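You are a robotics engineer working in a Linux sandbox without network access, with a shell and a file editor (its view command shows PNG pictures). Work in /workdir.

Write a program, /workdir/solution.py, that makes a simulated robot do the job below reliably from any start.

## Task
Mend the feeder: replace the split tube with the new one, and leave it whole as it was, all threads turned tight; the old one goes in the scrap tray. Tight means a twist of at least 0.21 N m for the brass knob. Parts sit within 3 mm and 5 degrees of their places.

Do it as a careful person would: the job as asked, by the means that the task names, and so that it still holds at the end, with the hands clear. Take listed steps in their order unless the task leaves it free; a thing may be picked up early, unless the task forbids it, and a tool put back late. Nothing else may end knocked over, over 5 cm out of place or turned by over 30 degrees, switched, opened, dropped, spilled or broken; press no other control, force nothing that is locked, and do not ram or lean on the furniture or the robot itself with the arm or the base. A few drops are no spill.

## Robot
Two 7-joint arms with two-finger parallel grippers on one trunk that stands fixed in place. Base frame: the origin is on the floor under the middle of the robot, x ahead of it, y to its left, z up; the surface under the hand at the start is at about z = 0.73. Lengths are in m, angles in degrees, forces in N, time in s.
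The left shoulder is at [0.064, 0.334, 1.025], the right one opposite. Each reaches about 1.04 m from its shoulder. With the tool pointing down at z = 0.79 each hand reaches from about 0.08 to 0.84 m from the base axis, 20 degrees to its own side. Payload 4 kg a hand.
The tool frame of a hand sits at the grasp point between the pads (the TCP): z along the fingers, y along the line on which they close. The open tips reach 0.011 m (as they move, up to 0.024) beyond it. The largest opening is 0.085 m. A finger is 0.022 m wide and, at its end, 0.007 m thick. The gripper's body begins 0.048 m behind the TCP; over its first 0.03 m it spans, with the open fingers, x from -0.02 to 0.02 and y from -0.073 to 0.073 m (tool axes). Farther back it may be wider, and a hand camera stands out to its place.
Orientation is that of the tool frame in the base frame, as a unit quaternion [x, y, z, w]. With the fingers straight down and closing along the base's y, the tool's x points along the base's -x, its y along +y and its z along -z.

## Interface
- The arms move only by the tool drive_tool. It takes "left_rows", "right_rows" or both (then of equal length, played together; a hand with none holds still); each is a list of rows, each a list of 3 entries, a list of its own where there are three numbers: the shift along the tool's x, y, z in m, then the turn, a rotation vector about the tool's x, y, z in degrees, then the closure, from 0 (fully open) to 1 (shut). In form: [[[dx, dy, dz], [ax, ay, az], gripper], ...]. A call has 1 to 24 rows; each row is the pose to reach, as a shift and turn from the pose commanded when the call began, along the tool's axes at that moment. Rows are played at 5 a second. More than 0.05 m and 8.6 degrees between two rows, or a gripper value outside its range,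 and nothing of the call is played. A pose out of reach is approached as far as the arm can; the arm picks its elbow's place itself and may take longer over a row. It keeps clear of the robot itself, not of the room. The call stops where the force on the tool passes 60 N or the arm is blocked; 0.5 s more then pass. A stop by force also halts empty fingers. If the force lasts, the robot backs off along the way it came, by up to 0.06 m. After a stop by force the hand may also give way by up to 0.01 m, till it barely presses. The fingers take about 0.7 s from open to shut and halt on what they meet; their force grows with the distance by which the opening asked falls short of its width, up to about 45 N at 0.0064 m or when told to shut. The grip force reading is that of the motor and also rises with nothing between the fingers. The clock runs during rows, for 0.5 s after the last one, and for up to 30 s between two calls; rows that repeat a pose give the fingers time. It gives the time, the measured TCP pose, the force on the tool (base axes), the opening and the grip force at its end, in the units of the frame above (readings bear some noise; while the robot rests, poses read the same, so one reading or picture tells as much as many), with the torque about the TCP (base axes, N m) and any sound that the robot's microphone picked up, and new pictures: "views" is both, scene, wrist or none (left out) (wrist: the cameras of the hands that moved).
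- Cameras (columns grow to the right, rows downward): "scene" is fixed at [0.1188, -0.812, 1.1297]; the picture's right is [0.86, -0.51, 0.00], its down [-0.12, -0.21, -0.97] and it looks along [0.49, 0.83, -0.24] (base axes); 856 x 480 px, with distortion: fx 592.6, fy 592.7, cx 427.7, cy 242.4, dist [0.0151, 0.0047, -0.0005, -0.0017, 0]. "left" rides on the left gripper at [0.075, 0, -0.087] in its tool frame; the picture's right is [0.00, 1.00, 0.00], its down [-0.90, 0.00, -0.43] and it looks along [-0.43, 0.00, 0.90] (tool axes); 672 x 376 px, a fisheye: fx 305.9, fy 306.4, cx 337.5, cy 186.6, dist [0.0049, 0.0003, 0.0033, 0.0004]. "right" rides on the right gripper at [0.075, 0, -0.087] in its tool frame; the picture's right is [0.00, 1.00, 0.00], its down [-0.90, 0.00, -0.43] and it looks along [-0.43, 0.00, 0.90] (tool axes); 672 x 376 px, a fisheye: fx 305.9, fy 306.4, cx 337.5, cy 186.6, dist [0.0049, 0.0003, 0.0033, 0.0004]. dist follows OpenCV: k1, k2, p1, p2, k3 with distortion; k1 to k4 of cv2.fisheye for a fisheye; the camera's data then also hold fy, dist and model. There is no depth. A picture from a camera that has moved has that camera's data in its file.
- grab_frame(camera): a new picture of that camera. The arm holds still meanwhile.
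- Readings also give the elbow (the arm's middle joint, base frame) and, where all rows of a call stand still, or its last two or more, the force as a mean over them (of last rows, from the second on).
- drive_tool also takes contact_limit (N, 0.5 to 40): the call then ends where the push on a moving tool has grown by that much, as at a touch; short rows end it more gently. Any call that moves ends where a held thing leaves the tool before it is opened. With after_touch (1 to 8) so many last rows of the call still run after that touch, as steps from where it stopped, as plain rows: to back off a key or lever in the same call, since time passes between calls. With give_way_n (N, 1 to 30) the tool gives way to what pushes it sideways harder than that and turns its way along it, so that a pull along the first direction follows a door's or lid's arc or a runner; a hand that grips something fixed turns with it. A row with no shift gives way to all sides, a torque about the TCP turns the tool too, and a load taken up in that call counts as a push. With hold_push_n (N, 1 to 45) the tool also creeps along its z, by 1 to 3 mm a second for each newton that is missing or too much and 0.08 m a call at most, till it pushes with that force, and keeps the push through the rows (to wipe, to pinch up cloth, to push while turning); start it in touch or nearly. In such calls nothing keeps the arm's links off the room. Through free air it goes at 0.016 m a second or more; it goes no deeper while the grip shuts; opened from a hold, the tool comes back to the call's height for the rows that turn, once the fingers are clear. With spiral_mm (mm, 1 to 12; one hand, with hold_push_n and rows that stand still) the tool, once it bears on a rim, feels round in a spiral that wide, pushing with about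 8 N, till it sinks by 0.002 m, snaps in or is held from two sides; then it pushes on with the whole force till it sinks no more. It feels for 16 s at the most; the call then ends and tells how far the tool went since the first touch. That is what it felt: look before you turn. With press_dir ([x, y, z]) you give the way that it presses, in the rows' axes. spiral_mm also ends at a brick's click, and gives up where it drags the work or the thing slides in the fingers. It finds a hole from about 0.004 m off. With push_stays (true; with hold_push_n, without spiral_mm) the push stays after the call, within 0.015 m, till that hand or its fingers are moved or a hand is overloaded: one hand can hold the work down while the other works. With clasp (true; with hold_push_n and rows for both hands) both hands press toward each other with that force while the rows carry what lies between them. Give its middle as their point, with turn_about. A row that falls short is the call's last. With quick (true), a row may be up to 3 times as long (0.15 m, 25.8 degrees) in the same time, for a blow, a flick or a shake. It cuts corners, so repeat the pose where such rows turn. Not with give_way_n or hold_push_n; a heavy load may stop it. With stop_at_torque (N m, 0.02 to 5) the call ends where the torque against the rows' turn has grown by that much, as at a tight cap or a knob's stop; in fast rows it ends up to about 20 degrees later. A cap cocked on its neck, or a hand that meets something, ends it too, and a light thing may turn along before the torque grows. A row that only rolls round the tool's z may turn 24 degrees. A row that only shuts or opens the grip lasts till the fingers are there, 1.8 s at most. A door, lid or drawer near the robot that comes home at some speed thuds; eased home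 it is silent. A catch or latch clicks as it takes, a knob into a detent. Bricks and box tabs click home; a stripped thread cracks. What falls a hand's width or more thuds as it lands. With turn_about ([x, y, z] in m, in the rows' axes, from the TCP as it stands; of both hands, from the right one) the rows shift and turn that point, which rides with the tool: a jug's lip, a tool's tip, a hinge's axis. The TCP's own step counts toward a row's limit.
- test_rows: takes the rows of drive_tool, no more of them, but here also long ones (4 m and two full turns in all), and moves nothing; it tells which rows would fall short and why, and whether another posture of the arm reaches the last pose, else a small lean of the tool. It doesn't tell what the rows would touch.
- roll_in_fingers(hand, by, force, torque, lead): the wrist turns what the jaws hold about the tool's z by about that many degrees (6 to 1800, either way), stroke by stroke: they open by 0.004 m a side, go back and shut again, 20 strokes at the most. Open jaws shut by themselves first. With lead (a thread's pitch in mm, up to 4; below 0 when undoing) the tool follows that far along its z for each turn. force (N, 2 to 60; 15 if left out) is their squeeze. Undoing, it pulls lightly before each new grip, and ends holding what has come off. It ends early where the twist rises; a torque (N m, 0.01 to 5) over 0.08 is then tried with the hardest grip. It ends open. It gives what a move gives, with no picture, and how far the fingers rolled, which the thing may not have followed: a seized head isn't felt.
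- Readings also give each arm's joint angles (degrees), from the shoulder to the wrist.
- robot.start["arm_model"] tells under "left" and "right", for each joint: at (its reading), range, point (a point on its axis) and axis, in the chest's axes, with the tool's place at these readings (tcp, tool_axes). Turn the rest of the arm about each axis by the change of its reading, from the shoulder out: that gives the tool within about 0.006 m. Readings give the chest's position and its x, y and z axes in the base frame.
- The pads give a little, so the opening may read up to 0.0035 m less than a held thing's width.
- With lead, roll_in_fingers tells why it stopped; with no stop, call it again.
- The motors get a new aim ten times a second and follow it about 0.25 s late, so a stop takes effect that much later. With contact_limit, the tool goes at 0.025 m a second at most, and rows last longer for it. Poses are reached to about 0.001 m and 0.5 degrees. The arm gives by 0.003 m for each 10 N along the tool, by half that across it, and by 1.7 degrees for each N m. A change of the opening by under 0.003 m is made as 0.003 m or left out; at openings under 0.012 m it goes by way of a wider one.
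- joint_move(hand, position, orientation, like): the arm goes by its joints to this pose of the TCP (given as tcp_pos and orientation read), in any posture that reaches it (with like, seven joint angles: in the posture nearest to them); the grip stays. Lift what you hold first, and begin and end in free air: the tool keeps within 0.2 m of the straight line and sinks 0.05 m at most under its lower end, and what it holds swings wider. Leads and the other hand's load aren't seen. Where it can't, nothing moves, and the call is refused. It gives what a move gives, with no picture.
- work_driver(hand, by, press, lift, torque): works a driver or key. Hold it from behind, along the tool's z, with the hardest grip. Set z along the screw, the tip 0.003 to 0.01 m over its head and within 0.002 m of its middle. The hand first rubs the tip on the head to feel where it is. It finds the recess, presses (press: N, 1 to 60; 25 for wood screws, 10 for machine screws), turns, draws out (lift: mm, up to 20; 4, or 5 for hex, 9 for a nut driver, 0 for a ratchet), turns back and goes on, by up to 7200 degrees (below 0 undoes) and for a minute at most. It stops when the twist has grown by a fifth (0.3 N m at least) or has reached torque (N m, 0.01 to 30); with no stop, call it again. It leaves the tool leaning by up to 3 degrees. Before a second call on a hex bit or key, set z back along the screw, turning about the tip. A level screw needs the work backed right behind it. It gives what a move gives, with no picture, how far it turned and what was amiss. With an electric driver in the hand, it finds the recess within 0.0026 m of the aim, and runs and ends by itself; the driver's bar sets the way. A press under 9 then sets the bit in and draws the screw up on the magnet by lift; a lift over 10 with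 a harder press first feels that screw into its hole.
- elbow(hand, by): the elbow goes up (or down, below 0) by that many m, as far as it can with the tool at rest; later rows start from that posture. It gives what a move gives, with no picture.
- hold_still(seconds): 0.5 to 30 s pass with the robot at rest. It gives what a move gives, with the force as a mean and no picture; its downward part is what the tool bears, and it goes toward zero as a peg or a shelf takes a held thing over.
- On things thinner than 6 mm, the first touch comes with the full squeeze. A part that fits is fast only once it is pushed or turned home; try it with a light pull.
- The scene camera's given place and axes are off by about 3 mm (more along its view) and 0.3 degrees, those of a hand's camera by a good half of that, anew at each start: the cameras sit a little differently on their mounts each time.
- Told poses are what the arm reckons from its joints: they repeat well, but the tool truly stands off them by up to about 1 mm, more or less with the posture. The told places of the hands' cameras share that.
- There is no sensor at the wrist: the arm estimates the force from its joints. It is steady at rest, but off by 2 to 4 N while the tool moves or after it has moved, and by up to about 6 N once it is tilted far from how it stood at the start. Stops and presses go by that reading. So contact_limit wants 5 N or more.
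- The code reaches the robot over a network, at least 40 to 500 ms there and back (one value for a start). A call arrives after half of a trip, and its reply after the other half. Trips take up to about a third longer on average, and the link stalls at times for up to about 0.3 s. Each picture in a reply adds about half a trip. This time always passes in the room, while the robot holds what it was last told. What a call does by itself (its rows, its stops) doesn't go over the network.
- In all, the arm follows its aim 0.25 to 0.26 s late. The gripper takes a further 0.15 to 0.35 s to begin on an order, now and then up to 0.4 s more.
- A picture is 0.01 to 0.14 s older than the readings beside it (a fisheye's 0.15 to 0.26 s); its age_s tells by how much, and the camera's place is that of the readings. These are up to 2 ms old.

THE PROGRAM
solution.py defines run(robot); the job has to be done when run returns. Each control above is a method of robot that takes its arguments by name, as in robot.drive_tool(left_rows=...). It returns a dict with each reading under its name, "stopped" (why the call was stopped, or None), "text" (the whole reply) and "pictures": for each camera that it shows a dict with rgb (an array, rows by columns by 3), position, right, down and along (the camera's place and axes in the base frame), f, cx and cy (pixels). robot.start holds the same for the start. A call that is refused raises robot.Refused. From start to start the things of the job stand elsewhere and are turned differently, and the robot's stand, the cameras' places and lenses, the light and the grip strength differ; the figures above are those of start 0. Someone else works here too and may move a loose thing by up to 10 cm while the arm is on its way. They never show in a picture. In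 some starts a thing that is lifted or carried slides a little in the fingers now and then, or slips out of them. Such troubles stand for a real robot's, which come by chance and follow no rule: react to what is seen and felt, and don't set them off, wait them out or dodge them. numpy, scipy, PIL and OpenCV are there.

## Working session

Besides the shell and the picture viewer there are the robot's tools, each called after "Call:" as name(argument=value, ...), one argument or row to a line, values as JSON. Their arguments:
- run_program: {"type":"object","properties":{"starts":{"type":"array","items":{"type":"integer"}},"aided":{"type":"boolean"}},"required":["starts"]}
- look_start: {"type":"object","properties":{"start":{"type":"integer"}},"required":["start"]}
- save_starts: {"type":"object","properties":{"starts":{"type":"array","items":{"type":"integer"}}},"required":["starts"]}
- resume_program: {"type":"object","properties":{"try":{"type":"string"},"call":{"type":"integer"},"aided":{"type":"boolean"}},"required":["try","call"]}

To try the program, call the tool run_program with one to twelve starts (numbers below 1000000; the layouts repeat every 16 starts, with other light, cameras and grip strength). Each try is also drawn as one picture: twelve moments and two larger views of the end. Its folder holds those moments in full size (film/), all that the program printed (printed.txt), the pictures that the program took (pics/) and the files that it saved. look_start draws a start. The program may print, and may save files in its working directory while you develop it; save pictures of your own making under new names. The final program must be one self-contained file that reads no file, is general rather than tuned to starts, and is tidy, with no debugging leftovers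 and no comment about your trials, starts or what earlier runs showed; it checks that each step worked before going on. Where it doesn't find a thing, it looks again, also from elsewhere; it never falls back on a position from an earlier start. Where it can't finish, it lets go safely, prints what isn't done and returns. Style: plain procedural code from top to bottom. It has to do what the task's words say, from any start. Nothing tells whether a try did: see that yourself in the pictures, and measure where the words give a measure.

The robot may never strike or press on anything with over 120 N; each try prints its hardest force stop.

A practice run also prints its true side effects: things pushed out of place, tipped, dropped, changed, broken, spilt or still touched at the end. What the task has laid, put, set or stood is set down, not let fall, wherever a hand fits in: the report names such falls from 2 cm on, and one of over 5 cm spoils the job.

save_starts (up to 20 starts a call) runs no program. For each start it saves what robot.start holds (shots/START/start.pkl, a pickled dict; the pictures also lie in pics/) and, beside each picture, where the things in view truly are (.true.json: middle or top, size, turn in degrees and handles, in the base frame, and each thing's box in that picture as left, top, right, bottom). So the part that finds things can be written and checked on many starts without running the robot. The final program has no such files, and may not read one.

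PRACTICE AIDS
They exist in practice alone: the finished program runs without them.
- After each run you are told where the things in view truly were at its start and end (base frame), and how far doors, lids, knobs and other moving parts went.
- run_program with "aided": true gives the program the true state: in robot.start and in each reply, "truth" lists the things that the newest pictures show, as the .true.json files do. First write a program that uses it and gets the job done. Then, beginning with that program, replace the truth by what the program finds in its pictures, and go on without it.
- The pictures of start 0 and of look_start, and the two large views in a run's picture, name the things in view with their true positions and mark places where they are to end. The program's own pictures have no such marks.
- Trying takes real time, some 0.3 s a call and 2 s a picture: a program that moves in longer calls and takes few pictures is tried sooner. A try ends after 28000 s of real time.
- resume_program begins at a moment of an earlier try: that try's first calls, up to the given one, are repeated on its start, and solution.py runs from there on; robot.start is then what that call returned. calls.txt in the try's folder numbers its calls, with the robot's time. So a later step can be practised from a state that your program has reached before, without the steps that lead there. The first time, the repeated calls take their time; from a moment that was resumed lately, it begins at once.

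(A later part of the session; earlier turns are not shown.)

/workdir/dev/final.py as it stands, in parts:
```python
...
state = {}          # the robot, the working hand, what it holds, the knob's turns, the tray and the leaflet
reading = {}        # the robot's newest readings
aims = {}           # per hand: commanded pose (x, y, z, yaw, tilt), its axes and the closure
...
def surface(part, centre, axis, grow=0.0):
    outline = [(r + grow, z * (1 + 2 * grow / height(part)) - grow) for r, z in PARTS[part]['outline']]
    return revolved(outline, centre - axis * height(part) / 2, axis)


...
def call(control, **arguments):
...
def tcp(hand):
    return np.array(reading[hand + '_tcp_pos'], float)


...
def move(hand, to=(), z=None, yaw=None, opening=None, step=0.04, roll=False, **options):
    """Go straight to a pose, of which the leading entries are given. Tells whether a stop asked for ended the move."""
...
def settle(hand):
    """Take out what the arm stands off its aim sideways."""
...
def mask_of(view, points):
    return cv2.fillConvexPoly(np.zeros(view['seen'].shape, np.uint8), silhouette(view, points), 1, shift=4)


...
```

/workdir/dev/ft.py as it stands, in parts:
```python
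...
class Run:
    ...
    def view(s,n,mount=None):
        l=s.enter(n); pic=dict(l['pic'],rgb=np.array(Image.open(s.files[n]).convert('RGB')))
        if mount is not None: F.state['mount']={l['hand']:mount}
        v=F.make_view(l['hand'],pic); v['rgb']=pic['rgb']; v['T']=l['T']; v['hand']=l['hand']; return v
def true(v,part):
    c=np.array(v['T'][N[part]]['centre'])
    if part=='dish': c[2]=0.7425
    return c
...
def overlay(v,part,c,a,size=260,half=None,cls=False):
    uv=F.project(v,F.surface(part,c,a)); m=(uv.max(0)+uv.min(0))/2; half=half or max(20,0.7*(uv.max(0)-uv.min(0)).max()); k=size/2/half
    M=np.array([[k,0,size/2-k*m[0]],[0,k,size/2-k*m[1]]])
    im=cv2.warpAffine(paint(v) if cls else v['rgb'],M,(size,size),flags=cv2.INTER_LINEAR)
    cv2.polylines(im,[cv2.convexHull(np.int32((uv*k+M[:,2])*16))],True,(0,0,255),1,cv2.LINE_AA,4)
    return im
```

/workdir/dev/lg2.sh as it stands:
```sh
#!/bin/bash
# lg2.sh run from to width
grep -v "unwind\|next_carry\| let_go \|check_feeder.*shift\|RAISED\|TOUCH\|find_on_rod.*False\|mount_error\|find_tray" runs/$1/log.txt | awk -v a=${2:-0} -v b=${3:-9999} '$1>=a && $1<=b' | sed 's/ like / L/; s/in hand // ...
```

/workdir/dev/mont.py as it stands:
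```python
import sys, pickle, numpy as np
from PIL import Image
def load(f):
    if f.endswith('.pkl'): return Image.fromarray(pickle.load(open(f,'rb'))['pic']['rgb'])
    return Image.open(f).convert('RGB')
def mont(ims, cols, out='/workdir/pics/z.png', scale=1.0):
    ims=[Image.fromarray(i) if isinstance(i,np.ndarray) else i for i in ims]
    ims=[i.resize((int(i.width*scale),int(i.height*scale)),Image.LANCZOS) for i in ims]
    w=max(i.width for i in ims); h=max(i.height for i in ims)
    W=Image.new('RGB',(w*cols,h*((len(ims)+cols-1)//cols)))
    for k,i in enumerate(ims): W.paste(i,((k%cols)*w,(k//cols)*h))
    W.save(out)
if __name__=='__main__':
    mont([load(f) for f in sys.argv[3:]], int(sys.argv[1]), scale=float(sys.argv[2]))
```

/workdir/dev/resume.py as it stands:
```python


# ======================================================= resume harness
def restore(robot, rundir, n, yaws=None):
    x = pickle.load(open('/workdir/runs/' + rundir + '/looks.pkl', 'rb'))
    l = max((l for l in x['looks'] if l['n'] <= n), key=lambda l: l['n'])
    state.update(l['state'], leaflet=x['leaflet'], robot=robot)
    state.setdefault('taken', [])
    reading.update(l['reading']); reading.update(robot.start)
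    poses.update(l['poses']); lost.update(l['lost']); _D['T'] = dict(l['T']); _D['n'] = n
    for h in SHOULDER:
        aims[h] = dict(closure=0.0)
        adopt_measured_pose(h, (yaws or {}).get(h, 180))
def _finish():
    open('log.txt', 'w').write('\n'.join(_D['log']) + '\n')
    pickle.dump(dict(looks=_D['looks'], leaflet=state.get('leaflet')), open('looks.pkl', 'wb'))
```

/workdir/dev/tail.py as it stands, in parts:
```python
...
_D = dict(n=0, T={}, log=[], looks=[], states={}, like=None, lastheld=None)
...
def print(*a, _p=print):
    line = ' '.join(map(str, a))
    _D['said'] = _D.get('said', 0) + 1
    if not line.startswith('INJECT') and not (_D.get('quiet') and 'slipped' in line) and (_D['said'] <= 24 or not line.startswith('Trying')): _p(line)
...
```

Call:
run_program(
  starts=[54,55,56,57,58,59],
  aided=true,
)

```text
start 54: the program ran to its end; ended at 788 s after 533 calls; force stops 0; side effects: none; picture: runs/029_start54/film.png
truly, at the start (base frame, m): feeder dish middle [0.482, -0.066, 0.819], turned -111.0 degrees; new tube middle [0.635, -0.39, 0.78], turned 8.0 degrees; copper roof middle [0.482, -0.066, 0.875], turned -111.0 degrees; brass knob middle [0.482, -0.066, 0.909], turned -111.0 degrees; split tube middle [0.482, -0.066, 0.79], turned -111.0 degrees; feeder scrap top [0.63, 0.15, 0.734], turned -90.0 degrees; scrap tray middle [0.63, 0.15, 0.747], turned -90.0 degrees
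truly, at the end (base frame, m): feeder dish middle [0.482, -0.065, 0.819], turned -111.0 degrees; new tube middle [0.483, -0.066, 0.79], turned 42.0 degrees; copper roof middle [0.482, -0.065, 0.875], turned -99.0 degrees; brass knob middle [0.482, -0.065, 0.909], turned 34.0 degrees; split tube middle [0.633, 0.156, 0.784], turned -69.0 degrees; feeder scrap top [0.63, 0.15, 0.734], turned -90.0 degrees; bird feeder leaflet middle [0.831, -0.286, 0.863], turned -85.0 degrees
The feeder is mended and the split tube is in the scrap tray.
time 787 calls 533 spirals 0

start 55: the program ran to its end; ended at 694 s after 485 calls; force stops 0; side effects: none; picture: runs/029_start55/film.png
truly, at the start (base frame, m): feeder dish middle [0.548, -0.142, 0.819], turned -151.0 degrees; new tube middle [0.729, -0.216, 0.78], turned -132.0 degrees; copper roof middle [0.548, -0.142, 0.875], turned -151.0 degrees; brass knob middle [0.548, -0.142, 0.909], turned -151.0 degrees; split tube middle [0.548, -0.142, 0.79], turned -151.0 degrees; feeder scrap top [0.68, 0.2, 0.734], turned -90.0 degrees
truly, at the end (base frame, m): feeder dish middle [0.548, -0.142, 0.819], turned -151.0 degrees; new tube middle [0.729, -0.216, 0.78], turned -132.0 degrees; wooden collar middle [0.52, 0.019, 0.741], turned -142.0 degrees; copper roof middle [0.559, -0.341, 0.751], turned -158.0 degrees; brass knob middle [0.468, -0.245, 0.743], turned 172.0 degrees; split tube middle [0.682, -0.012, 0.758], turned -130.0 degrees; feeder scrap top [0.68, 0.2, 0.734], turned -90.0 degrees
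Trying again: the split tube is not where it should be
Trying again: the split tube is out of reach
Trying again: the split tube is out of reach
Trying again: the split tube is out of reach
Trying again: the split tube is out of reach
Trying again: the split tube is out of reach
Trying again: the split tube is out of reach
Trying again: the split tube is out of reach
Trying again: the split tube is out of reach
Trying again: the split tube is out of reach
Trying again: the split tube is out of reach
Trying again: the split tube is out of reach
Trying again: the split tube is out of reach
Trying again: the split tube is out of reach
Trying again: the split tube is out of reach
Trying again: the split tube is out of reach
Trying again: the split tube is out of reach
Trying again: the split tube is out of reach
Trying again: the split tube is out of reach
Trying again: the split tube is out of reach
Trying again: the split tube is out of reach
Not done: gave up with nothing on the rod and the knob not tight
time 694 calls 485 spirals 0

start 56: the program ran to its end; ended at 868 s after 529 calls; force stops 0; side effects: none; picture: runs/029_start56/film.png
truly, at the start (base frame, m): feeder dish middle [0.514, -0.105, 0.819], turned -150.0 degrees; new tube middle [0.487, -0.343, 0.78], turned -4.0 degrees; wooden collar middle [0.514, -0.105, 0.843], turned -150.0 degrees; copper roof middle [0.514, -0.105, 0.875], turned -150.0 degrees; brass knob middle [0.514, -0.105, 0.909], turned -150.0 degrees; split tube middle [0.514, -0.105, 0.79], turned -150.0 degrees; feeder scrap top [0.63, 0.25, 0.734], turned -90.0 degrees; scrap tray middle [0.63, 0.25, 0.747], turned -90.0 degrees
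truly, at the end (base frame, m): feeder dish middle [0.534, -0.114, 0.819], turned -98.0 degrees; new tube middle [0.534, -0.113, 0.79], turned 22.0 degrees; wooden collar middle [0.534, -0.114, 0.843], turned -137.0 degrees; copper roof middle [0.534, -0.114, 0.875], turned -86.0 degrees; brass knob middle [0.534, -0.114, 0.909], turned 0.0 degrees; split tube middle [0.635, 0.254, 0.784], turned -78.0 degrees; feeder scrap top [0.63, 0.25, 0.734], turned -90.0 degrees; scrap tray middle [0.63, 0.25, 0.747], turned -90.0 degrees
Trying again: the knob is stuck
Trying again: stopped in row 1 (right hand): the held thing left the tool; the commanded pose is now the measured one
Trying again: the knob has been moved
Trying again: the knob has not caught the thread
The feeder is mended and the split tube is in the scrap tray.
time 867 calls 529 spirals 1

start 57: the program ran to its end; ended at 675 s after 400 calls; force stops 0; side effects: none; picture: runs/029_start57/film.png
truly, at the start (base frame, m): feeder dish middle [0.516, -0.145, 0.819], turned -67.0 degrees; new tube middle [0.675, -0.16, 0.78], turned 37.0 degrees; copper roof middle [0.516, -0.145, 0.875], turned -67.0 degrees; brass knob middle [0.516, -0.145, 0.909], turned -67.0 degrees; split tube middle [0.516, -0.145, 0.79], turned -67.0 degrees; feeder scrap top [0.63, 0.15, 0.734], turned -90.0 degrees
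truly, at the end (base frame, m): feeder dish middle [0.516, -0.146, 0.819], turned -67.0 degrees; new tube middle [0.517, -0.145, 0.79], turned 48.0 degrees; copper roof middle [0.517, -0.145, 0.875], turned -47.0 degrees; brass knob middle [0.516, -0.146, 0.909], turned -102.0 degrees; split tube middle [0.635, 0.157, 0.784], turned -47.0 degrees; feeder scrap top [0.63, 0.15, 0.734], turned -90.0 degrees
The feeder is mended and the split tube is in the scrap tray.
time 674 calls 400 spirals 1

start 58: the program ran to its end; ended at 572 s after 388 calls; force stops 0; side effects: none; picture: runs/029_start58/film.png
truly, at the start (base frame, m): feeder dish middle [0.603, -0.031, 0.819], turned -106.0 degrees; new tube middle [0.547, -0.201, 0.78], turned -128.0 degrees; copper roof middle [0.603, -0.031, 0.875], turned -106.0 degrees; brass knob middle [0.603, -0.031, 0.909], turned -106.0 degrees; split tube middle [0.603, -0.031, 0.79], turned -106.0 degrees; feeder scrap top [0.63, 0.25, 0.734], turned -90.0 degrees; scrap tray middle [0.63, 0.25, 0.747], turned -90.0 degrees
truly, at the end (base frame, m): feeder dish middle [0.603, -0.031, 0.819], turned -105.0 degrees; new tube middle [0.482, -0.269, 0.758], turned -59.0 degrees; wooden collar middle [0.641, -0.26, 0.741], turned -128.0 degrees; copper roof middle [0.492, -0.192, 0.779], turned -110.0 degrees; brass knob middle [0.619, -0.146, 0.743], turned -21.0 degrees; split tube middle [0.635, 0.255, 0.784], turned -94.0 degrees; feeder scrap top [0.63, 0.25, 0.734], turned -90.0 degrees; scrap tray middle [0.63, 0.25, 0.747], turned -90.0 degrees
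Trying again: the roof is out of reach
Trying again: the roof is out of reach
Trying again: the roof is out of reach
Trying again: the roof is out of reach
Trying again: the roof is out of reach
Trying again: the roof is out of reach
Trying again: the roof is out of reach
Trying again: the roof is out of reach
Trying again: the roof is out of reach
Trying again: the roof is out of reach
Trying again: the roof is out of reach
Trying again: the roof is out of reach
Trying again: the roof is out of reach
Trying again: the roof is out of reach
Trying again: the roof is out of reach
Trying again: the roof is out of reach
Trying again: the roof is out of reach
Trying again: the roof is out of reach
Not done: gave up with nothing on the rod and the knob not tight
time 572 calls 388 spirals 0

start 59: the program ran to its end; ended at 611 s after 389 calls; force stops 0; side effects: none; picture: runs/029_start59/film.png
truly, at the start (base frame, m): feeder dish middle [0.597, -0.216, 0.819], turned -85.0 degrees; new tube middle [0.461, -0.302, 0.78], turned 6.0 degrees; copper roof middle [0.597, -0.216, 0.875], turned -85.0 degrees; brass knob middle [0.597, -0.216, 0.909], turned -85.0 degrees; split tube middle [0.597, -0.216, 0.79], turned -85.0 degrees; feeder scrap top [0.63, 0.2, 0.734], turned -90.0 degrees
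truly, at the end (base frame, m): feeder dish middle [0.597, -0.216, 0.819], turned -85.0 degrees; new tube middle [0.595, -0.216, 0.79], turned 14.0 degrees; copper roof middle [0.597, -0.216, 0.875], turned -78.0 degrees; brass knob middle [0.597, -0.216, 0.909], turned -35.0 degrees; split tube middle [0.642, 0.2, 0.784], turned -46.0 degrees; feeder scrap top [0.63, 0.2, 0.734], turned -90.0 degrees
The feeder is mended and the split tube is in the scrap tray.
time 611 calls 389 spirals 0
```

```bash
cd /workdir && for r in 54 55 56 57 58 59; do echo == $r; dev/lg2.sh 029_start$r | grep "INJECT\|examine\|find_on_rod" | sed 's/examine \([a-z ]*\) \[[^]]*\]/ \1/' | tail -n +2 | cut -c1-4,12-135; done; echo; dev/lg2.sh 029_start56 | grep -B7 -A3 "knob is stuck\|not caught" | cut -c1-170
```

```text
== 54
 90 INJECT knob [0.505, -0.088, 0.952]
110  knob True L0.784 [0.548, -0.2, 0.745] [0.284, 0.959, 0.0] err [-1.8, -0.4, -0.2] tilt 86 astray 
126 INJECT roof [0.466, -0.232, 0.875]
144  roof True L0.928 [0.464, -0.232, 0.751] [0.0, 0.0, 1.0] err [-1.1, 1.2, 0.0] tilt 0 table 
166 INJECT collar [0.591, -0.125, 0.844]
186  collar True L0.94 [0.593, -0.126, 0.741] [0.0, 0.0, 1.0] err [-1.1, 0.5, 0.0] tilt 0 table 
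207 INJECT split tube [0.484, -0.066, 1.021]
214 find_on_rod split tube True L0.841 
239 find_on_rod split tube True L0.844 
284 INJECT knob [0.612, -0.232, 0.804]
302  knob True L0.838 [0.542, -0.171, 0.745] [0.932, -0.362, 0.0] err [-1.6, 0.3, -0.2] tilt 88 astray 
372 INJECT collar [0.593, -0.124, 0.932]
390  collar True L0.932 [0.594, -0.125, 0.741] [0.0, 0.0, 1.0] err [-0.5, -0.6, 0.0] tilt 0 table 
== 55
 90 INJECT knob [0.543, -0.239, 0.951]
108  knob True L0.777 [0.467, -0.245, 0.743] [0.0, 0.0, 1.0] err [-1.0, 0.4, 0.5] tilt 0 table 
198  split tube False L0.329 [0.64, 0.09, 0.875] [0.0, 0.0, 1.0] err [-41.8, 101.7, 117.4] tilt 90 astray cpu 4.6
207  split tube True L0.458 [0.682, -0.013, 0.758] [-0.769, 0.64, 0.0] err [-0.2, -0.6, 0.0] tilt 90 astray 
231  split tube False L0.18 [0.682, -0.013, 0.758] [-0.769, 0.64, 0.0] err [-0.2, -0.6, 0.0] tilt 90 astray 
241  split tube False L0.449 [0.682, -0.013, 0.758] [-0.769, 0.64, 0.0] err [-0.2, -0.6, 0.0] tilt 90 astray 
250  split tube False L0.449 [0.682, -0.013, 0.758] [-0.769, 0.64, 0.0] err [-0.2, -0.6, 0.0] tilt 90 astray cpu 4.2
264  split tube False L0.239 [0.682, -0.013, 0.758] [-0.769, 0.64, 0.0] err [-0.2, -0.6, 0.0] tilt 90 astray cpu 4.9
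274  split tube False L0.239 [0.682, -0.013, 0.758] [-0.769, 0.64, 0.0] err [-0.2, -0.6, 0.0] tilt 90 astray 
284  split tube False L0.239 [0.682, -0.013, 0.758] [-0.769, 0.64, 0.0] err [-0.2, -0.6, 0.0] tilt 90 astray 
299  split tube False L0.335 [0.682, -0.013, 0.758] [-0.769, 0.64, 0.0] err [-0.2, -0.6, 0.0] tilt 90 astray 
309  split tube False L0.335 [0.682, -0.013, 0.758] [-0.769, 0.64, 0.0] err [-0.2, -0.6, 0.0] tilt 90 astray 
318  split tube True L0.524 [0.833, 0.606, 0.865] [-0.252, 0.918, 0.305] err [151.4, 618.5, 107.2] tilt 90 astray 
== 56
 92 find_on_rod knob True L0.802 
148 INJECT knob [0.577, -0.211, 0.952]
166  knob True L0.848 [0.711, -0.401, 0.745] [-0.123, 0.992, 0.0] err [-0.6, -0.1, -0.2] tilt 86 astray 
209 INJECT collar [0.507, 0.008, 0.868]
227  collar True L0.938 [0.499, 0.011, 0.741] [0.0, 0.0, 1.0] err [-0.3, 0.8, 0.0] tilt 0 table 
426 INJECT knob [0.537, -0.184, 0.949]
444  knob True L0.778 [0.538, -0.236, 0.743] [0.0, 0.0, 1.0] err [-0.0, 0.9, 0.5] tilt 0 table 
== 57
135 INJECT collar [0.601, -0.235, 0.801]
153  collar True L0.89 [0.598, -0.236, 0.741] [0.0, 0.0, 1.0] err [-0.6, 0.4, 0.0] tilt 0 table 
263 INJECT roof [0.47, 0.009, 0.974]
281  roof True L0.955 [0.472, 0.01, 0.751] [0.0, 0.0, 1.0] err [-0.4, 0.2, 0.0] tilt 0 table 
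== 58
 88 INJECT knob [0.621, -0.145, 0.857]
106  knob True L0.748 [0.618, -0.146, 0.743] [0.0, 0.0, 1.0] err [-0.5, 0.2, 0.5] tilt 0 table 
126 INJECT roof [0.603, -0.03, 0.975]
132 find_on_rod roof True L0.951 
149 INJECT roof [0.625, -0.199, 0.896]
169  roof True L0.953 [0.497, -0.208, 0.742] [0.133, -0.398, -0.908] err [4.8, -15.9, -36.7] tilt 25 astray 
== 59
 92 INJECT knob [0.566, -0.13, 0.95]
110  knob True L0.838 [0.523, -0.051, 0.743] [0.0, 0.0, 1.0] err [-0.6, -1.0, 0.5] tilt 0 table 
178 INJECT split tube [0.603, -0.116, 1.018]
196  split tube True L0.68 [0.597, -0.174, 0.805] [0.007, -0.342, 0.94] err [0.5, 0.6, 6.2] tilt 12 astray 

 28   41.1 examine new tube [0.484, -0.344] True L0.912 [0.487, -0.343, 0.78] [0.0, 0.0, 1.0] err [-0.3, 0.2, 0.0] tilt 0 table 
 33   49.8 check knob shift 0.8 L0.789 err [0.7, 0.7, 0.5] tilt 0 rod 
 35   51.0 check knob shift 0.1 L0.777 err [0.7, 0.8, 0.5] tilt 0 rod 
 81  167.6 MOVED brass knob [0.516, -0.106, 0.922] [0.515, -0.106, 0.917] 0
 90  182.5 recover the knob is stuck 
 92  185.1 find_on_rod knob True L0.802 
 95  186.4 check knob shift 1.7 L0.796 err [-0.3, 0.1, -0.0] tilt 0 rod 
 97  187.6 check knob shift 0.4 L0.815 err [-0.6, 0.1, -0.0] tilt 0 rod 
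--
356  545.6 pick roof rod True right [0.639, -0.28, 0.794, 185.462, 0.0] later 0 err [-0.3, -0.4, 0.1] tilt 0 [-2.4, 52.0, -14.5, 75.1, 14.5, 54.7, -9.8] 
365  558.2 push_over_rod roof dz 0.1 err [-1.0, -0.4, -0.1] tilt 0 
369  562.2 check roof shift 0.6 L0.962 err [0.4, 0.6, 0.0] tilt 0 rod 
373  565.8 check knob shift 1.9 L0.756 err [-1.4, 1.5, 0.5] tilt 0 table 
375  567.8 check knob shift 1.8 L0.868 err [-0.1, 0.4, 0.5] tilt 0 table 
386  580.1 pick knob rod True right [0.42, -0.239, 0.769, 184.996, 0.0] later 0 err [-0.0, -0.5, 0.3] tilt 0 [6.9, 36.3, -10.1, 120.5, 15.2, 24.4, -24.1] 
394  589.8 push_over_rod knob dz 1.8 err [-0.9, -0.7, 1.2] tilt 17 
397  594.4 recover the knob has not caught the thread 
405  610.3 MOVED brass knob [0.541, -0.281, 0.747] [0.539, -0.282, 0.743] 0
408  614.4 check knob shift 1.6 L0.759 err [0.1, 0.7, 0.5] tilt 0 table 
412  617.1 check knob shift 0.3 L0.761 err [0.2, 1.0, 0.5] tilt 0 table 
```

```bash
cd /workdir && awk '($1>=72 && $1<=146) || ($1>=386 && $1<=397)' runs/029_start56/log.txt | grep -v "unwind\|next_carry\|MOVED new\|MOVED split\|MOVED wooden\|MOVED copper" | cut -c1-150; sed -n '76,88p;386,396p' runs/029_start56/calls.txt | tr '\n' ';'
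```

```text
 81  167.6 MOVED brass knob [0.516, -0.106, 0.922] [0.515, -0.106, 0.917] 0
 82  168.8   ! drive_tool ['stopped in row 3 (right hand): TOUCH'] [0.515, -0.106, 0.928]
 83  170.0   ! drive_tool ['stopped in row 2 (right hand): TOUCH'] [0.515, -0.106, 0.928]
 84  171.2   ! drive_tool ['stopped in row 3 (right hand): TOUCH'] [0.515, -0.106, 0.928]
 84  171.2 pick RAISED the knob is stuck like 0.777
 87  175.8 let_go right [0.516, -0.105, 0.96, 351.991, 0.0] [-8.5, 51.5, -74.5, 78.9, 48.9, 85.1, 108.6] 
 90  182.5 recover the knob is stuck 
 92  185.1 find_on_rod knob True like 0.802 
 95  186.4 check_feeder roof shift 1.7 like 0.865 err [-0.3, 0.1, -0.0] tilt 0 
 95  186.4 check knob shift 1.7 like 0.796 err [-0.3, 0.1, -0.0] tilt 0 rod 
 97  187.6 check_feeder roof shift 0.4 like 0.867 err [-0.6, 0.1, -0.0] tilt 0 
 97  187.6 check knob shift 0.4 like 0.815 err [-0.6, 0.1, -0.0] tilt 0 rod 
108  206.6 MOVED feeder dish [0.515, -0.106, 0.819] [0.534, -0.113, 0.82] 0
108  206.6 MOVED brass knob [0.515, -0.106, 0.917] [0.534, -0.113, 0.917] 0
109  207.5 MOVED brass knob [0.534, -0.113, 0.917] [0.538, -0.114, 0.919] 8
110  208.5   ! drive_tool ['stopped in row 1 (right hand): the held thing left the tool'] [0.511, -0.104, 0.935]
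110  208.5 pick RAISED stopped in row 1 (right hand): the held thing left the tool; the commanded pose is now the measured one like 0.815
113  212.5 let_go right [0.511, -0.104, 0.96, 353.004, 0.808] [-8.1, 50.7, -73.4, 79.2, 47.8, 84.7, 109.6] 
116  219.3 recover stopped in row 1 (right hand): the held thing left the tool; the commanded pose is now the measured one 
120  224.2 check_feeder roof shift 21.1 like 0.865 err [-0.9, 0.7, -0.0] tilt 0 
120  224.2 check knob shift 21.1 like 0.809 err [-0.9, 0.7, -0.0] tilt 0 rod 
120  224.2 pick RAISED the knob has been moved like 0.809
123  227.1 let_go right [0.514, -0.106, 0.96, 206.866, 0.0] [-0.1, 39.0, -47.8, 79.9, 29.5, 73.7, -23.0] 
123  227.1 recover the knob has been moved 
127  229.0 check_feeder roof shift 0.7 like 0.868 err [-0.7, 1.4, -0.0] tilt 0 
127  229.0 check knob shift 0.7 like 0.805 err [-0.7, 1.4, -0.0] tilt 0 rod 
129  230.2 check_feeder roof shift 0.0 like 0.869 err [-0.7, 1.5, -0.0] tilt 0 
129  230.2 check knob shift 0.0 like 0.804 err [-0.7, 1.5, -0.0] tilt 0 rod 
143  252.6 MOVED brass knob [0.535, -0.114, 0.921] [0.535, -0.114, 0.917] 0
144  253.8 pick knob table True right [0.535, -0.113, 0.943, 350.22, 0.0] later 0 in hand err [1.4, 0.5, 0.3] tilt 1 [-8.9, 53.8, -73.8, 77.9, 51.2, 8
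386  580.1 pick knob rod True right [0.42, -0.239, 0.769, 184.996, 0.0] later 0 in hand err [-0.0, -0.5, 0.3] tilt 0 [6.9, 36.3, -10.1, 120.5, 15.2, 2
390  584.7 check_feeder roof shift 0.2 like 0.974 err [0.5, 1.8, -0.0] tilt 0 
393  588.3   ! drive_tool ['stopped in row 5 (right hand): TOUCH'] [0.536, -0.112, 0.936]
394  589.8   ! drive_tool ['stopped in row 3 (right hand): TOUCH'] [0.537, -0.112, 0.932]
394  589.8 push_over_rod knob dz 1.8 in hand err [-0.9, -0.7, 1.2] tilt 17 
397  594.4 recover the knob has not caught the thread 
76 158.0 s drive_tool;77 159.5 s drive_tool;78 160.4 s drive_tool;79 165.1 s drive_tool;80 166.7 s drive_tool;81 167.6 s drive_tool;82 168.8 s drive_tool;83 170.0 s drive_tool;84 171.2 s drive_tool;85 172.5 s drive_tool;86 174.3 s drive_tool;87 175.8 s drive_tool;88 176.8 s drive_tool;386 580.1 s drive_tool;387 580.4 s test_rows;388 582.6 s drive_tool;389 584.7 s drive_tool;390 584.8 s grab_frame;391 585.9 s drive_tool;392 586.7 s drive_tool;393 588.3 s drive_tool;394 589.8 s drive_tool;395 592.5 s drive_tool;396 593.5 s drive_tool;
```

```bash
cd /workdir && cat > /tmp/x.py <<'EOF'
def run(robot):
    restore(robot, '029_start56', 79, dict(right=350))
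    h = 'right'; aims[h]['closure'] = 1.0
    def show(tag):
        r = call('grab_frame', camera='right'); k = _D['T']['brass knob']; d = _D['T']['feeder dish']
        print(tag, tcp(h), k['centre'], k['tilt'], k.get('turn'), d['centre'], d['tilt'], reading['right_grip_width'], reading['right_ft_force'], reading['right_moment'])
    show('79')
    z = aims[h]['pose'][2]
    move(h, z=z + 0.004); show('up')
    move(h, z=z); show('down')
    move(h, z=z + 0.002); show('up2')
    move(h, z=z + 0.004); show('up4')
    move(h, z=z + 0.008); show('up8')
EOF
cat dev/final.py dev/tail.py dev/resume.py /tmp/x.py > solution.py
```

```text
(no output)
```

Call:
resume_program(
  try="029_start56",
  call=79,
  aided=true,
)

```text
start 56: the program ran to its end; ended at 172 s after 11 calls; force stops 0; side effects: feeder knob is still touched; picture: runs/030_start56/film.png
truly, at the start (base frame, m): feeder dish middle [0.514, -0.105, 0.819], turned -150.0 degrees; new tube middle [0.487, -0.343, 0.78], turned -4.0 degrees; wooden collar middle [0.514, -0.105, 0.843], turned -150.0 degrees; copper roof middle [0.514, -0.105, 0.875], turned -150.0 degrees; brass knob middle [0.514, -0.105, 0.909], turned -150.0 degrees; split tube middle [0.514, -0.105, 0.79], turned -150.0 degrees; feeder scrap top [0.63, 0.25, 0.734], turned -90.0 degrees; scrap tray middle [0.63, 0.25, 0.747], turned -90.0 degrees
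truly, at the end (base frame, m): feeder dish middle [0.515, -0.106, 0.819], turned -149.0 degrees; new tube middle [0.487, -0.343, 0.78], turned -4.0 degrees; wooden collar middle [0.515, -0.106, 0.843], turned -148.0 degrees; copper roof middle [0.515, -0.106, 0.875], turned -141.0 degrees; brass knob middle [0.516, -0.106, 0.927], turned 14.0 degrees; split tube middle [0.515, -0.106, 0.79], turned -149.0 degrees; feeder scrap top [0.63, 0.25, 0.734], turned -90.0 degrees; scrap tray middle [0.63, 0.25, 0.747], turned -90.0 degrees; bird feeder leaflet middle [0.923, 0.048, 0.863], turned -97.0 degrees
79 [ 0.5157 -0.1059  0.9312] [0.516, -0.106, 0.919] 1 None [0.515, -0.106, 0.819] 0 0.0295 [-5.7, -3.3, 0.6] [0.07, 0.0, -0.1]
up [ 0.5147 -0.1055  0.9327] [0.515, -0.106, 0.92] 1 None [0.515, -0.106, 0.819] 0 0.0295 [0.9, -0.7, -1.1] [0.11, 0.13, -0.05]
down [ 0.515  -0.106   0.9289] [0.515, -0.106, 0.917] 0 None [0.515, -0.106, 0.819] 0 0.0295 [0.1, -2.8, -0.9] [0.15, 0.19, -0.07]
up2 [ 0.5154 -0.1056  0.9317] [0.515, -0.106, 0.92] 0 None [0.515, -0.106, 0.819] 0 0.0295 [-2.1, -2.6, -0.9] [0.19, 0.12, -0.02]
up4 [ 0.5155 -0.1054  0.9341] [0.516, -0.106, 0.922] 0 None [0.515, -0.106, 0.819] 0 0.0295 [-0.5, -1.8, -2.0] [0.28, -0.13, -0.07]
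up8 [ 0.5158 -0.1055  0.938 ] [0.516, -0.106, 0.926] 0 None [0.515, -0.106, 0.819] 0 0.0295 [-0.8, -1.5, -3.2] [0.17, -0.1, 0.06]
```

```bash
cd /workdir && cat > /tmp/x.py <<'EOF'
def run(robot):
    restore(robot, '029_start56', 390, dict(right=200))
    h = 'right'; aims[h]['closure'] = 1.0
    def show(tag):
        r = call('grab_frame', camera='right'); k = _D['T']['brass knob']; d = _D['T']['feeder dish']
        print(tag, tcp(h), k['centre'], k['tilt'], d['centre'], d['tilt'], reading['right_grip_width'], reading['right_ft_force'], reading['right_moment'])
    show('390')
    move(h, (0.5365, -0.112)); settle(h); show('over')
    move(h, z=0.92, step=0.005, contact_limit=6); show('6')
    move(h, z=0.92, step=0.005, contact_limit=12); show('12')
EOF
cat dev/final.py dev/tail.py dev/resume.py /tmp/x.py > solution.py
```

```text
(no output)
```

Call:
resume_program(
  try="029_start56",
  call=390,
  aided=true,
)

```text
start 56: the program crashed; ended at 584 s after 2 calls; force stops 0; side effects: none; picture: runs/031_start56/film.png
truly, at the start (base frame, m): feeder dish middle [0.514, -0.105, 0.819], turned -150.0 degrees; new tube middle [0.487, -0.343, 0.78], turned -4.0 degrees; wooden collar middle [0.514, -0.105, 0.843], turned -150.0 degrees; copper roof middle [0.514, -0.105, 0.875], turned -150.0 degrees; brass knob middle [0.514, -0.105, 0.909], turned -150.0 degrees; split tube middle [0.514, -0.105, 0.79], turned -150.0 degrees; feeder scrap top [0.63, 0.25, 0.734], turned -90.0 degrees; scrap tray middle [0.63, 0.25, 0.747], turned -90.0 degrees
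truly, at the end (base frame, m): feeder dish middle [0.535, -0.114, 0.819], turned -98.0 degrees; new tube middle [0.534, -0.113, 0.79], turned 24.0 degrees; wooden collar middle [0.519, 0.006, 0.741], turned -65.0 degrees; copper roof middle [0.639, -0.28, 0.751], turned -106.0 degrees; brass knob middle [0.421, -0.241, 0.743], turned -92.0 degrees; split tube middle [0.635, 0.254, 0.784], turned -75.0 degrees; feeder scrap top [0.63, 0.25, 0.734], turned -90.0 degrees; scrap tray middle [0.63, 0.25, 0.747], turned -90.0 degrees
390 [ 0.5339 -0.1133  1.0091] [0.421, -0.241, 0.743] 0 [0.535, -0.114, 0.819] 0 0.0 [-0.9, -0.8, -2.1] [0.17, -0.17, 0.03]
Traceback (most recent call last):
  File "solution.py", line 1343, in run
    move(h, (0.5365, -0.112)); settle(h); show('over')
    ~~~~^^^^^^^^^^^^^^^^^^^^^
  File "solution.py", line 214, in move
    raise Trouble(f"the {state['held']['part']} slipped out of the fingers")
<run_path>.Trouble: the knob slipped out of the fingers
```

```bash
cd /workdir && cat > /tmp/v.py <<'EOF'
import sys; sys.path.insert(0,'/workdir/dev')
from ft import *
r=Run('/workdir/runs/029_start56'); ims=[]
ns=[n for n,l in r.looks.items() if l['state']['held'] and l['state']['held']['part']=='knob']
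for n in ns:
    v=r.view(n); h=F.state['held']; c=v['tcp']+v['tool']@h['centre']; a=v['tool']@h['axis']
    print(n,v['T']['brass knob']['tilt'],((true(v,'knob')-v['tcp'])@v['tool']).round(4),h['centre'].round(4))
    ims.append(overlay(v,'knob',c,a,300,90))
r=Run('/workdir/runs/029_start55')
ns=[n for n in r.looks if 200<=n<=207][-3:]
print(ns)
ims2=[]
for n in ns:
    v=r.view(n); c=true(v,'split tube'); a=np.array([-0.769,0.64,0])
    ims2+= [overlay(v,'split tube',c,a,200),overlay(v,'split tube',c,a,200,cls=True)]
r=Run('/workdir/runs/029_start58')
ns=[n for n in r.looks if 160<=n<=169][-3:]
ims3=[]
for n in ns:
    v=r.view(n); ims3.append(overlay(v,'roof',np.array([0.497,-0.208,0.742]),np.array([0.133,-0.398,-0.908]),300))
W=1200
rows=[np.hstack(x) for x in (ims,ims2,ims3)]
Image.fromarray(np.vstack([np.pad(x,((0,0),(0,W-x.shape[1]),(0,0))) for x in rows])).save('/workdir/pics/z.png')
EOF
python3 /tmp/v.py
```

```text
390 0 [0.0002 0.0004 0.0132] [ 0.0003 -0.      0.0137]
464 0 [ 0.0005 -0.0002  0.0135] [ 0.0002 -0.      0.0134]
[203, 205, 207]
```

View /workdir/pics/z.png

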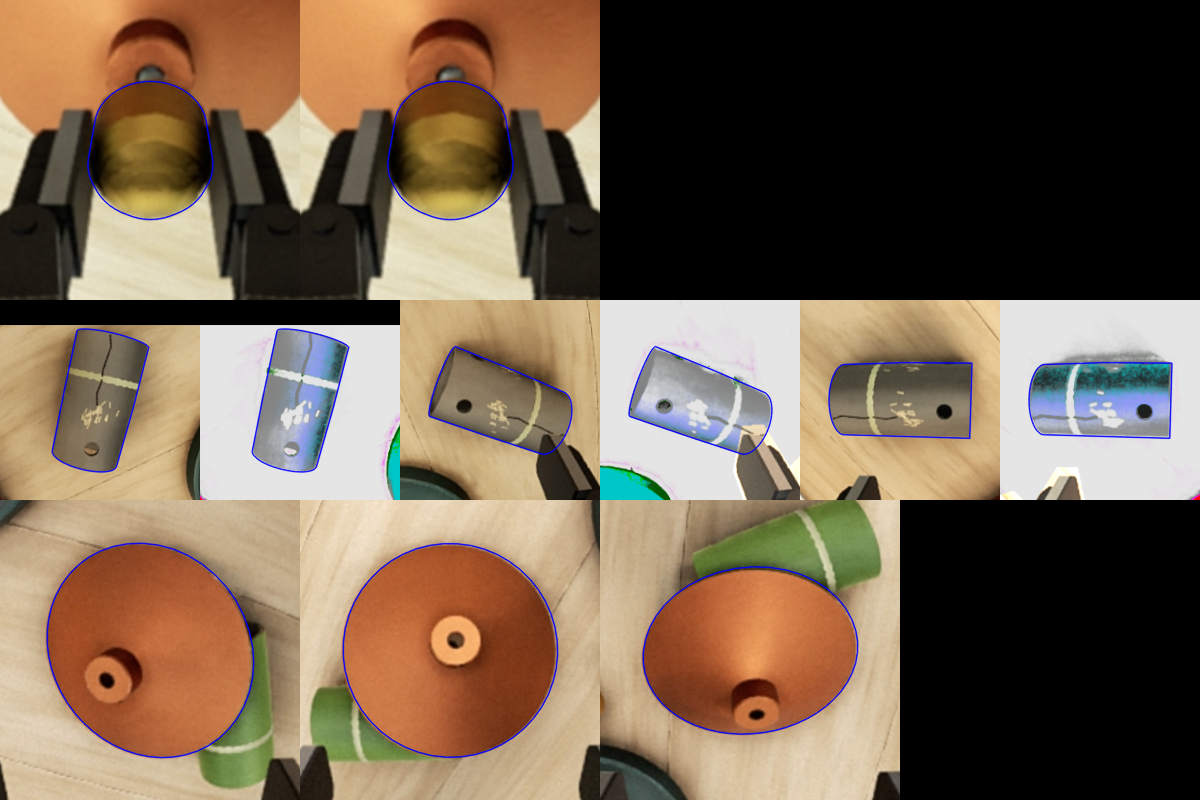

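```bash
cd /workdir && cat > /tmp/v.py <<'EOF'
import sys; sys.path.insert(0,'/workdir/dev')
from ft import *
def colours(v):
    rgb=np.log(cv2.GaussianBlur(np.float32(v['rgb']),(0,0),0.7)+8)
    return np.dstack([rgb[...,0]-rgb[...,1],rgb[...,1]-rgb[...,2],rgb[...,1]])-F.state['white']
def stats(run,ns,part,axis):
    r=Run('/workdir/runs/'+run); cs=[]; cl=[]
    for n in ns:
        v=r.view(n); m=(F.mask_of(v,F.surface(part,true(v,part),np.array(axis),-0.003))>0)&v['seen']
        cs.append(colours(v)[m]); cl.append([v[k][m].mean() for k in F.PALETTE])
    c=np.vstack(cs); print(run,{k:round(float(x),2) for k,x in zip(F.PALETTE,np.mean(cl,0)) if x>0.03})
    for lo,hi in ((-2,-1.4),(-1.4,-1.1),(-1.1,-0.85),(-0.85,-0.65),(-0.65,-0.45),(-0.45,-0.2)):
        s=c[(c[:,2]>lo)&(c[:,2]<=hi)]
        if len(s)>50: print('  ',(lo,hi),round(len(s)/len(c),2),np.percentile(s[:,0],[10,50,90]).round(2),np.percentile(s[:,1],[10,50,90]).round(2))
stats('029_start55',[203,205,207],'split tube',[-0.769,0.64,0])
stats('027_start50',[182,184,186],'split tube',[0.461,-0.887,0])
r=Run('/workdir/runs/029_start55'); print([n for n in r.looks if 140<n<200])
r=Run('/workdir/runs/029_start59'); print([n for n in r.looks if 140<n<200])
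for run in ('029_start55','029_start59','029_start57','026_start12','026_start30'):
    r=Run('/workdir/runs/'+run)
    n=[n for n,l in r.looks.items() if l['reading'][l['hand']+'_tcp_pos'][2]<0.9 and np.hypot(*(np.array(l['reading'][l['hand']+'_tcp_pos'][:2])-l['poses']['split tube'][0][:2]))<0.03][:1]
    if n: stats(run,n,'split tube',[0,0,1.])
EOF
python3 /tmp/v.py
```

```text
029_start55 {'table': 0.25, 'paper': 0.18, 'dark': 0.09, 'dish': 0.08, 'grey': 0.4}
   (-2, -1.4) 0.0 [-0.06  0.02  0.08] [-0.05 -0.    0.12]
   (-1.4, -1.1) 0.0 [-0.05  0.01  0.07] [-0.07  0.01  0.09]
   (-1.1, -0.85) 0.12 [-0.1  -0.08 -0.06] [-0.13 -0.12 -0.06]
   (-0.85, -0.65) 0.12 [-0.08 -0.06  0.02] [-0.13 -0.11 -0.01]
   (-0.65, -0.45) 0.35 [-0.07 -0.03  0.01] [-0.13 -0.08 -0.04]
   (-0.45, -0.2) 0.33 [-0.06 -0.04 -0.01] [-0.12 -0.09 -0.05]
027_start50 {'table': 0.14, 'grey': 0.81}
   (-2, -1.4) 0.01 [-0.03  0.    0.05] [-0.05 -0.01  0.05]
   (-1.4, -1.1) 0.02 [-0.02  0.    0.03] [-0.07 -0.05 -0.01]
   (-1.1, -0.85) 0.05 [-0.01  0.03  0.05] [-0.07  0.    0.04]
   (-0.85, -0.65) 0.39 [-0.04 -0.02  0.02] [-0.09 -0.07 -0.01]
   (-0.65, -0.45) 0.4 [-0.03 -0.01  0.01] [-0.08 -0.06 -0.02]
   (-0.45, -0.2) 0.08 [-0.06 -0.01  0.  ] [-0.04 -0.    0.06]
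[155, 161, 163, 164, 186, 189, 190, 194, 196, 198]
[142, 143, 163, 167, 169, 170, 184, 187, 188, 192, 194, 196]
029_start55 {'table': 0.05, 'bore': 0.08, 'grey': 0.1, 'copper': 0.05, 'wood': 0.7}
   (-2, -1.4) 0.12 [0.1  0.17 0.32] [0.14 0.22 0.35]
   (-1.4, -1.1) 0.13 [0.06 0.29 0.47] [0.09 0.22 0.43]
   (-1.1, -0.85) 0.21 [0.05 0.27 0.35] [0.09 0.18 0.25]
   (-0.85, -0.65) 0.3 [0.07 0.32 0.34] [0.1  0.2  0.22]
   (-0.65, -0.45) 0.22 [0.31 0.32 0.33] [0.19 0.21 0.23]
   (-0.45, -0.2) 0.01 [-0.03 -0.02  0.29] [0.04 0.06 0.21]
029_start59 {'table': 0.05, 'bore': 0.1, 'grey': 0.12, 'wood': 0.7}
   (-2, -1.4) 0.07 [0.02 0.12 0.18] [0.08 0.18 0.28]
   (-1.4, -1.1) 0.2 [0.03 0.12 0.42] [0.05 0.19 0.38]
   (-1.1, -0.85) 0.16 [0.02 0.3  0.38] [0.09 0.2  0.33]
   (-0.85, -0.65) 0.41 [0.28 0.3  0.32] [0.17 0.21 0.24]
   (-0.65, -0.45) 0.13 [0.28 0.3  0.31] [0.18 0.21 0.23]
029_start57 {'bore': 0.07, 'grey': 0.14, 'wood': 0.74}
   (-2, -1.4) 0.09 [0.08 0.12 0.26] [0.1  0.17 0.29]
   (-1.4, -1.1) 0.14 [0.04 0.32 0.45] [0.04 0.24 0.44]
   (-1.1, -0.85) 0.18 [0.01 0.32 0.37] [-0.    0.18  0.29]
   (-0.85, -0.65) 0.28 [0.27 0.32 0.34] [0.17 0.19 0.23]
   (-0.65, -0.45) 0.31 [0.3  0.31 0.33] [0.17 0.19 0.21]
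026_start12 {'table': 0.06, 'bore': 0.08, 'grey': 0.09, 'copper': 0.11, 'wood': 0.65}
   (-2, -1.4) 0.03 [0.05 0.15 0.24] [0.06 0.22 0.32]
   (-1.4, -1.1) 0.15 [0.07 0.15 0.31] [0.07 0.17 0.27]
   (-1.1, -0.85) 0.16 [0.05 0.34 0.47] [0.05 0.23 0.41]
   (-0.85, -0.65) 0.21 [0.22 0.31 0.36] [0.17 0.21 0.29]
   (-0.65, -0.45) 0.43 [0.29 0.31 0.32] [0.19 0.22 0.24]
   (-0.45, -0.2) 0.02 [-0.03  0.26  0.28] [0.07 0.2  0.22]
026_start30 {'bore': 0.08, 'grey': 0.13, 'copper': 0.05, 'wood': 0.72}
   (-2, -1.4) 0.09 [0.1  0.17 0.33] [0.13 0.2  0.3 ]
   (-1.4, -1.1) 0.18 [0.08 0.2  0.49] [0.08 0.2  0.43]
   (-1.1, -0.85) 0.15 [0.05 0.32 0.41] [0.04 0.19 0.31]
   (-0.85, -0.65) 0.42 [0.26 0.32 0.34] [0.16 0.19 0.22]
   (-0.65, -0.45) 0.15 [0.29 0.31 0.32] [0.17 0.19 0.21]
   (-0.45, -0.2) 0.01 [-0.03  0.27  0.29] [0.07 0.18 0.2 ]
```

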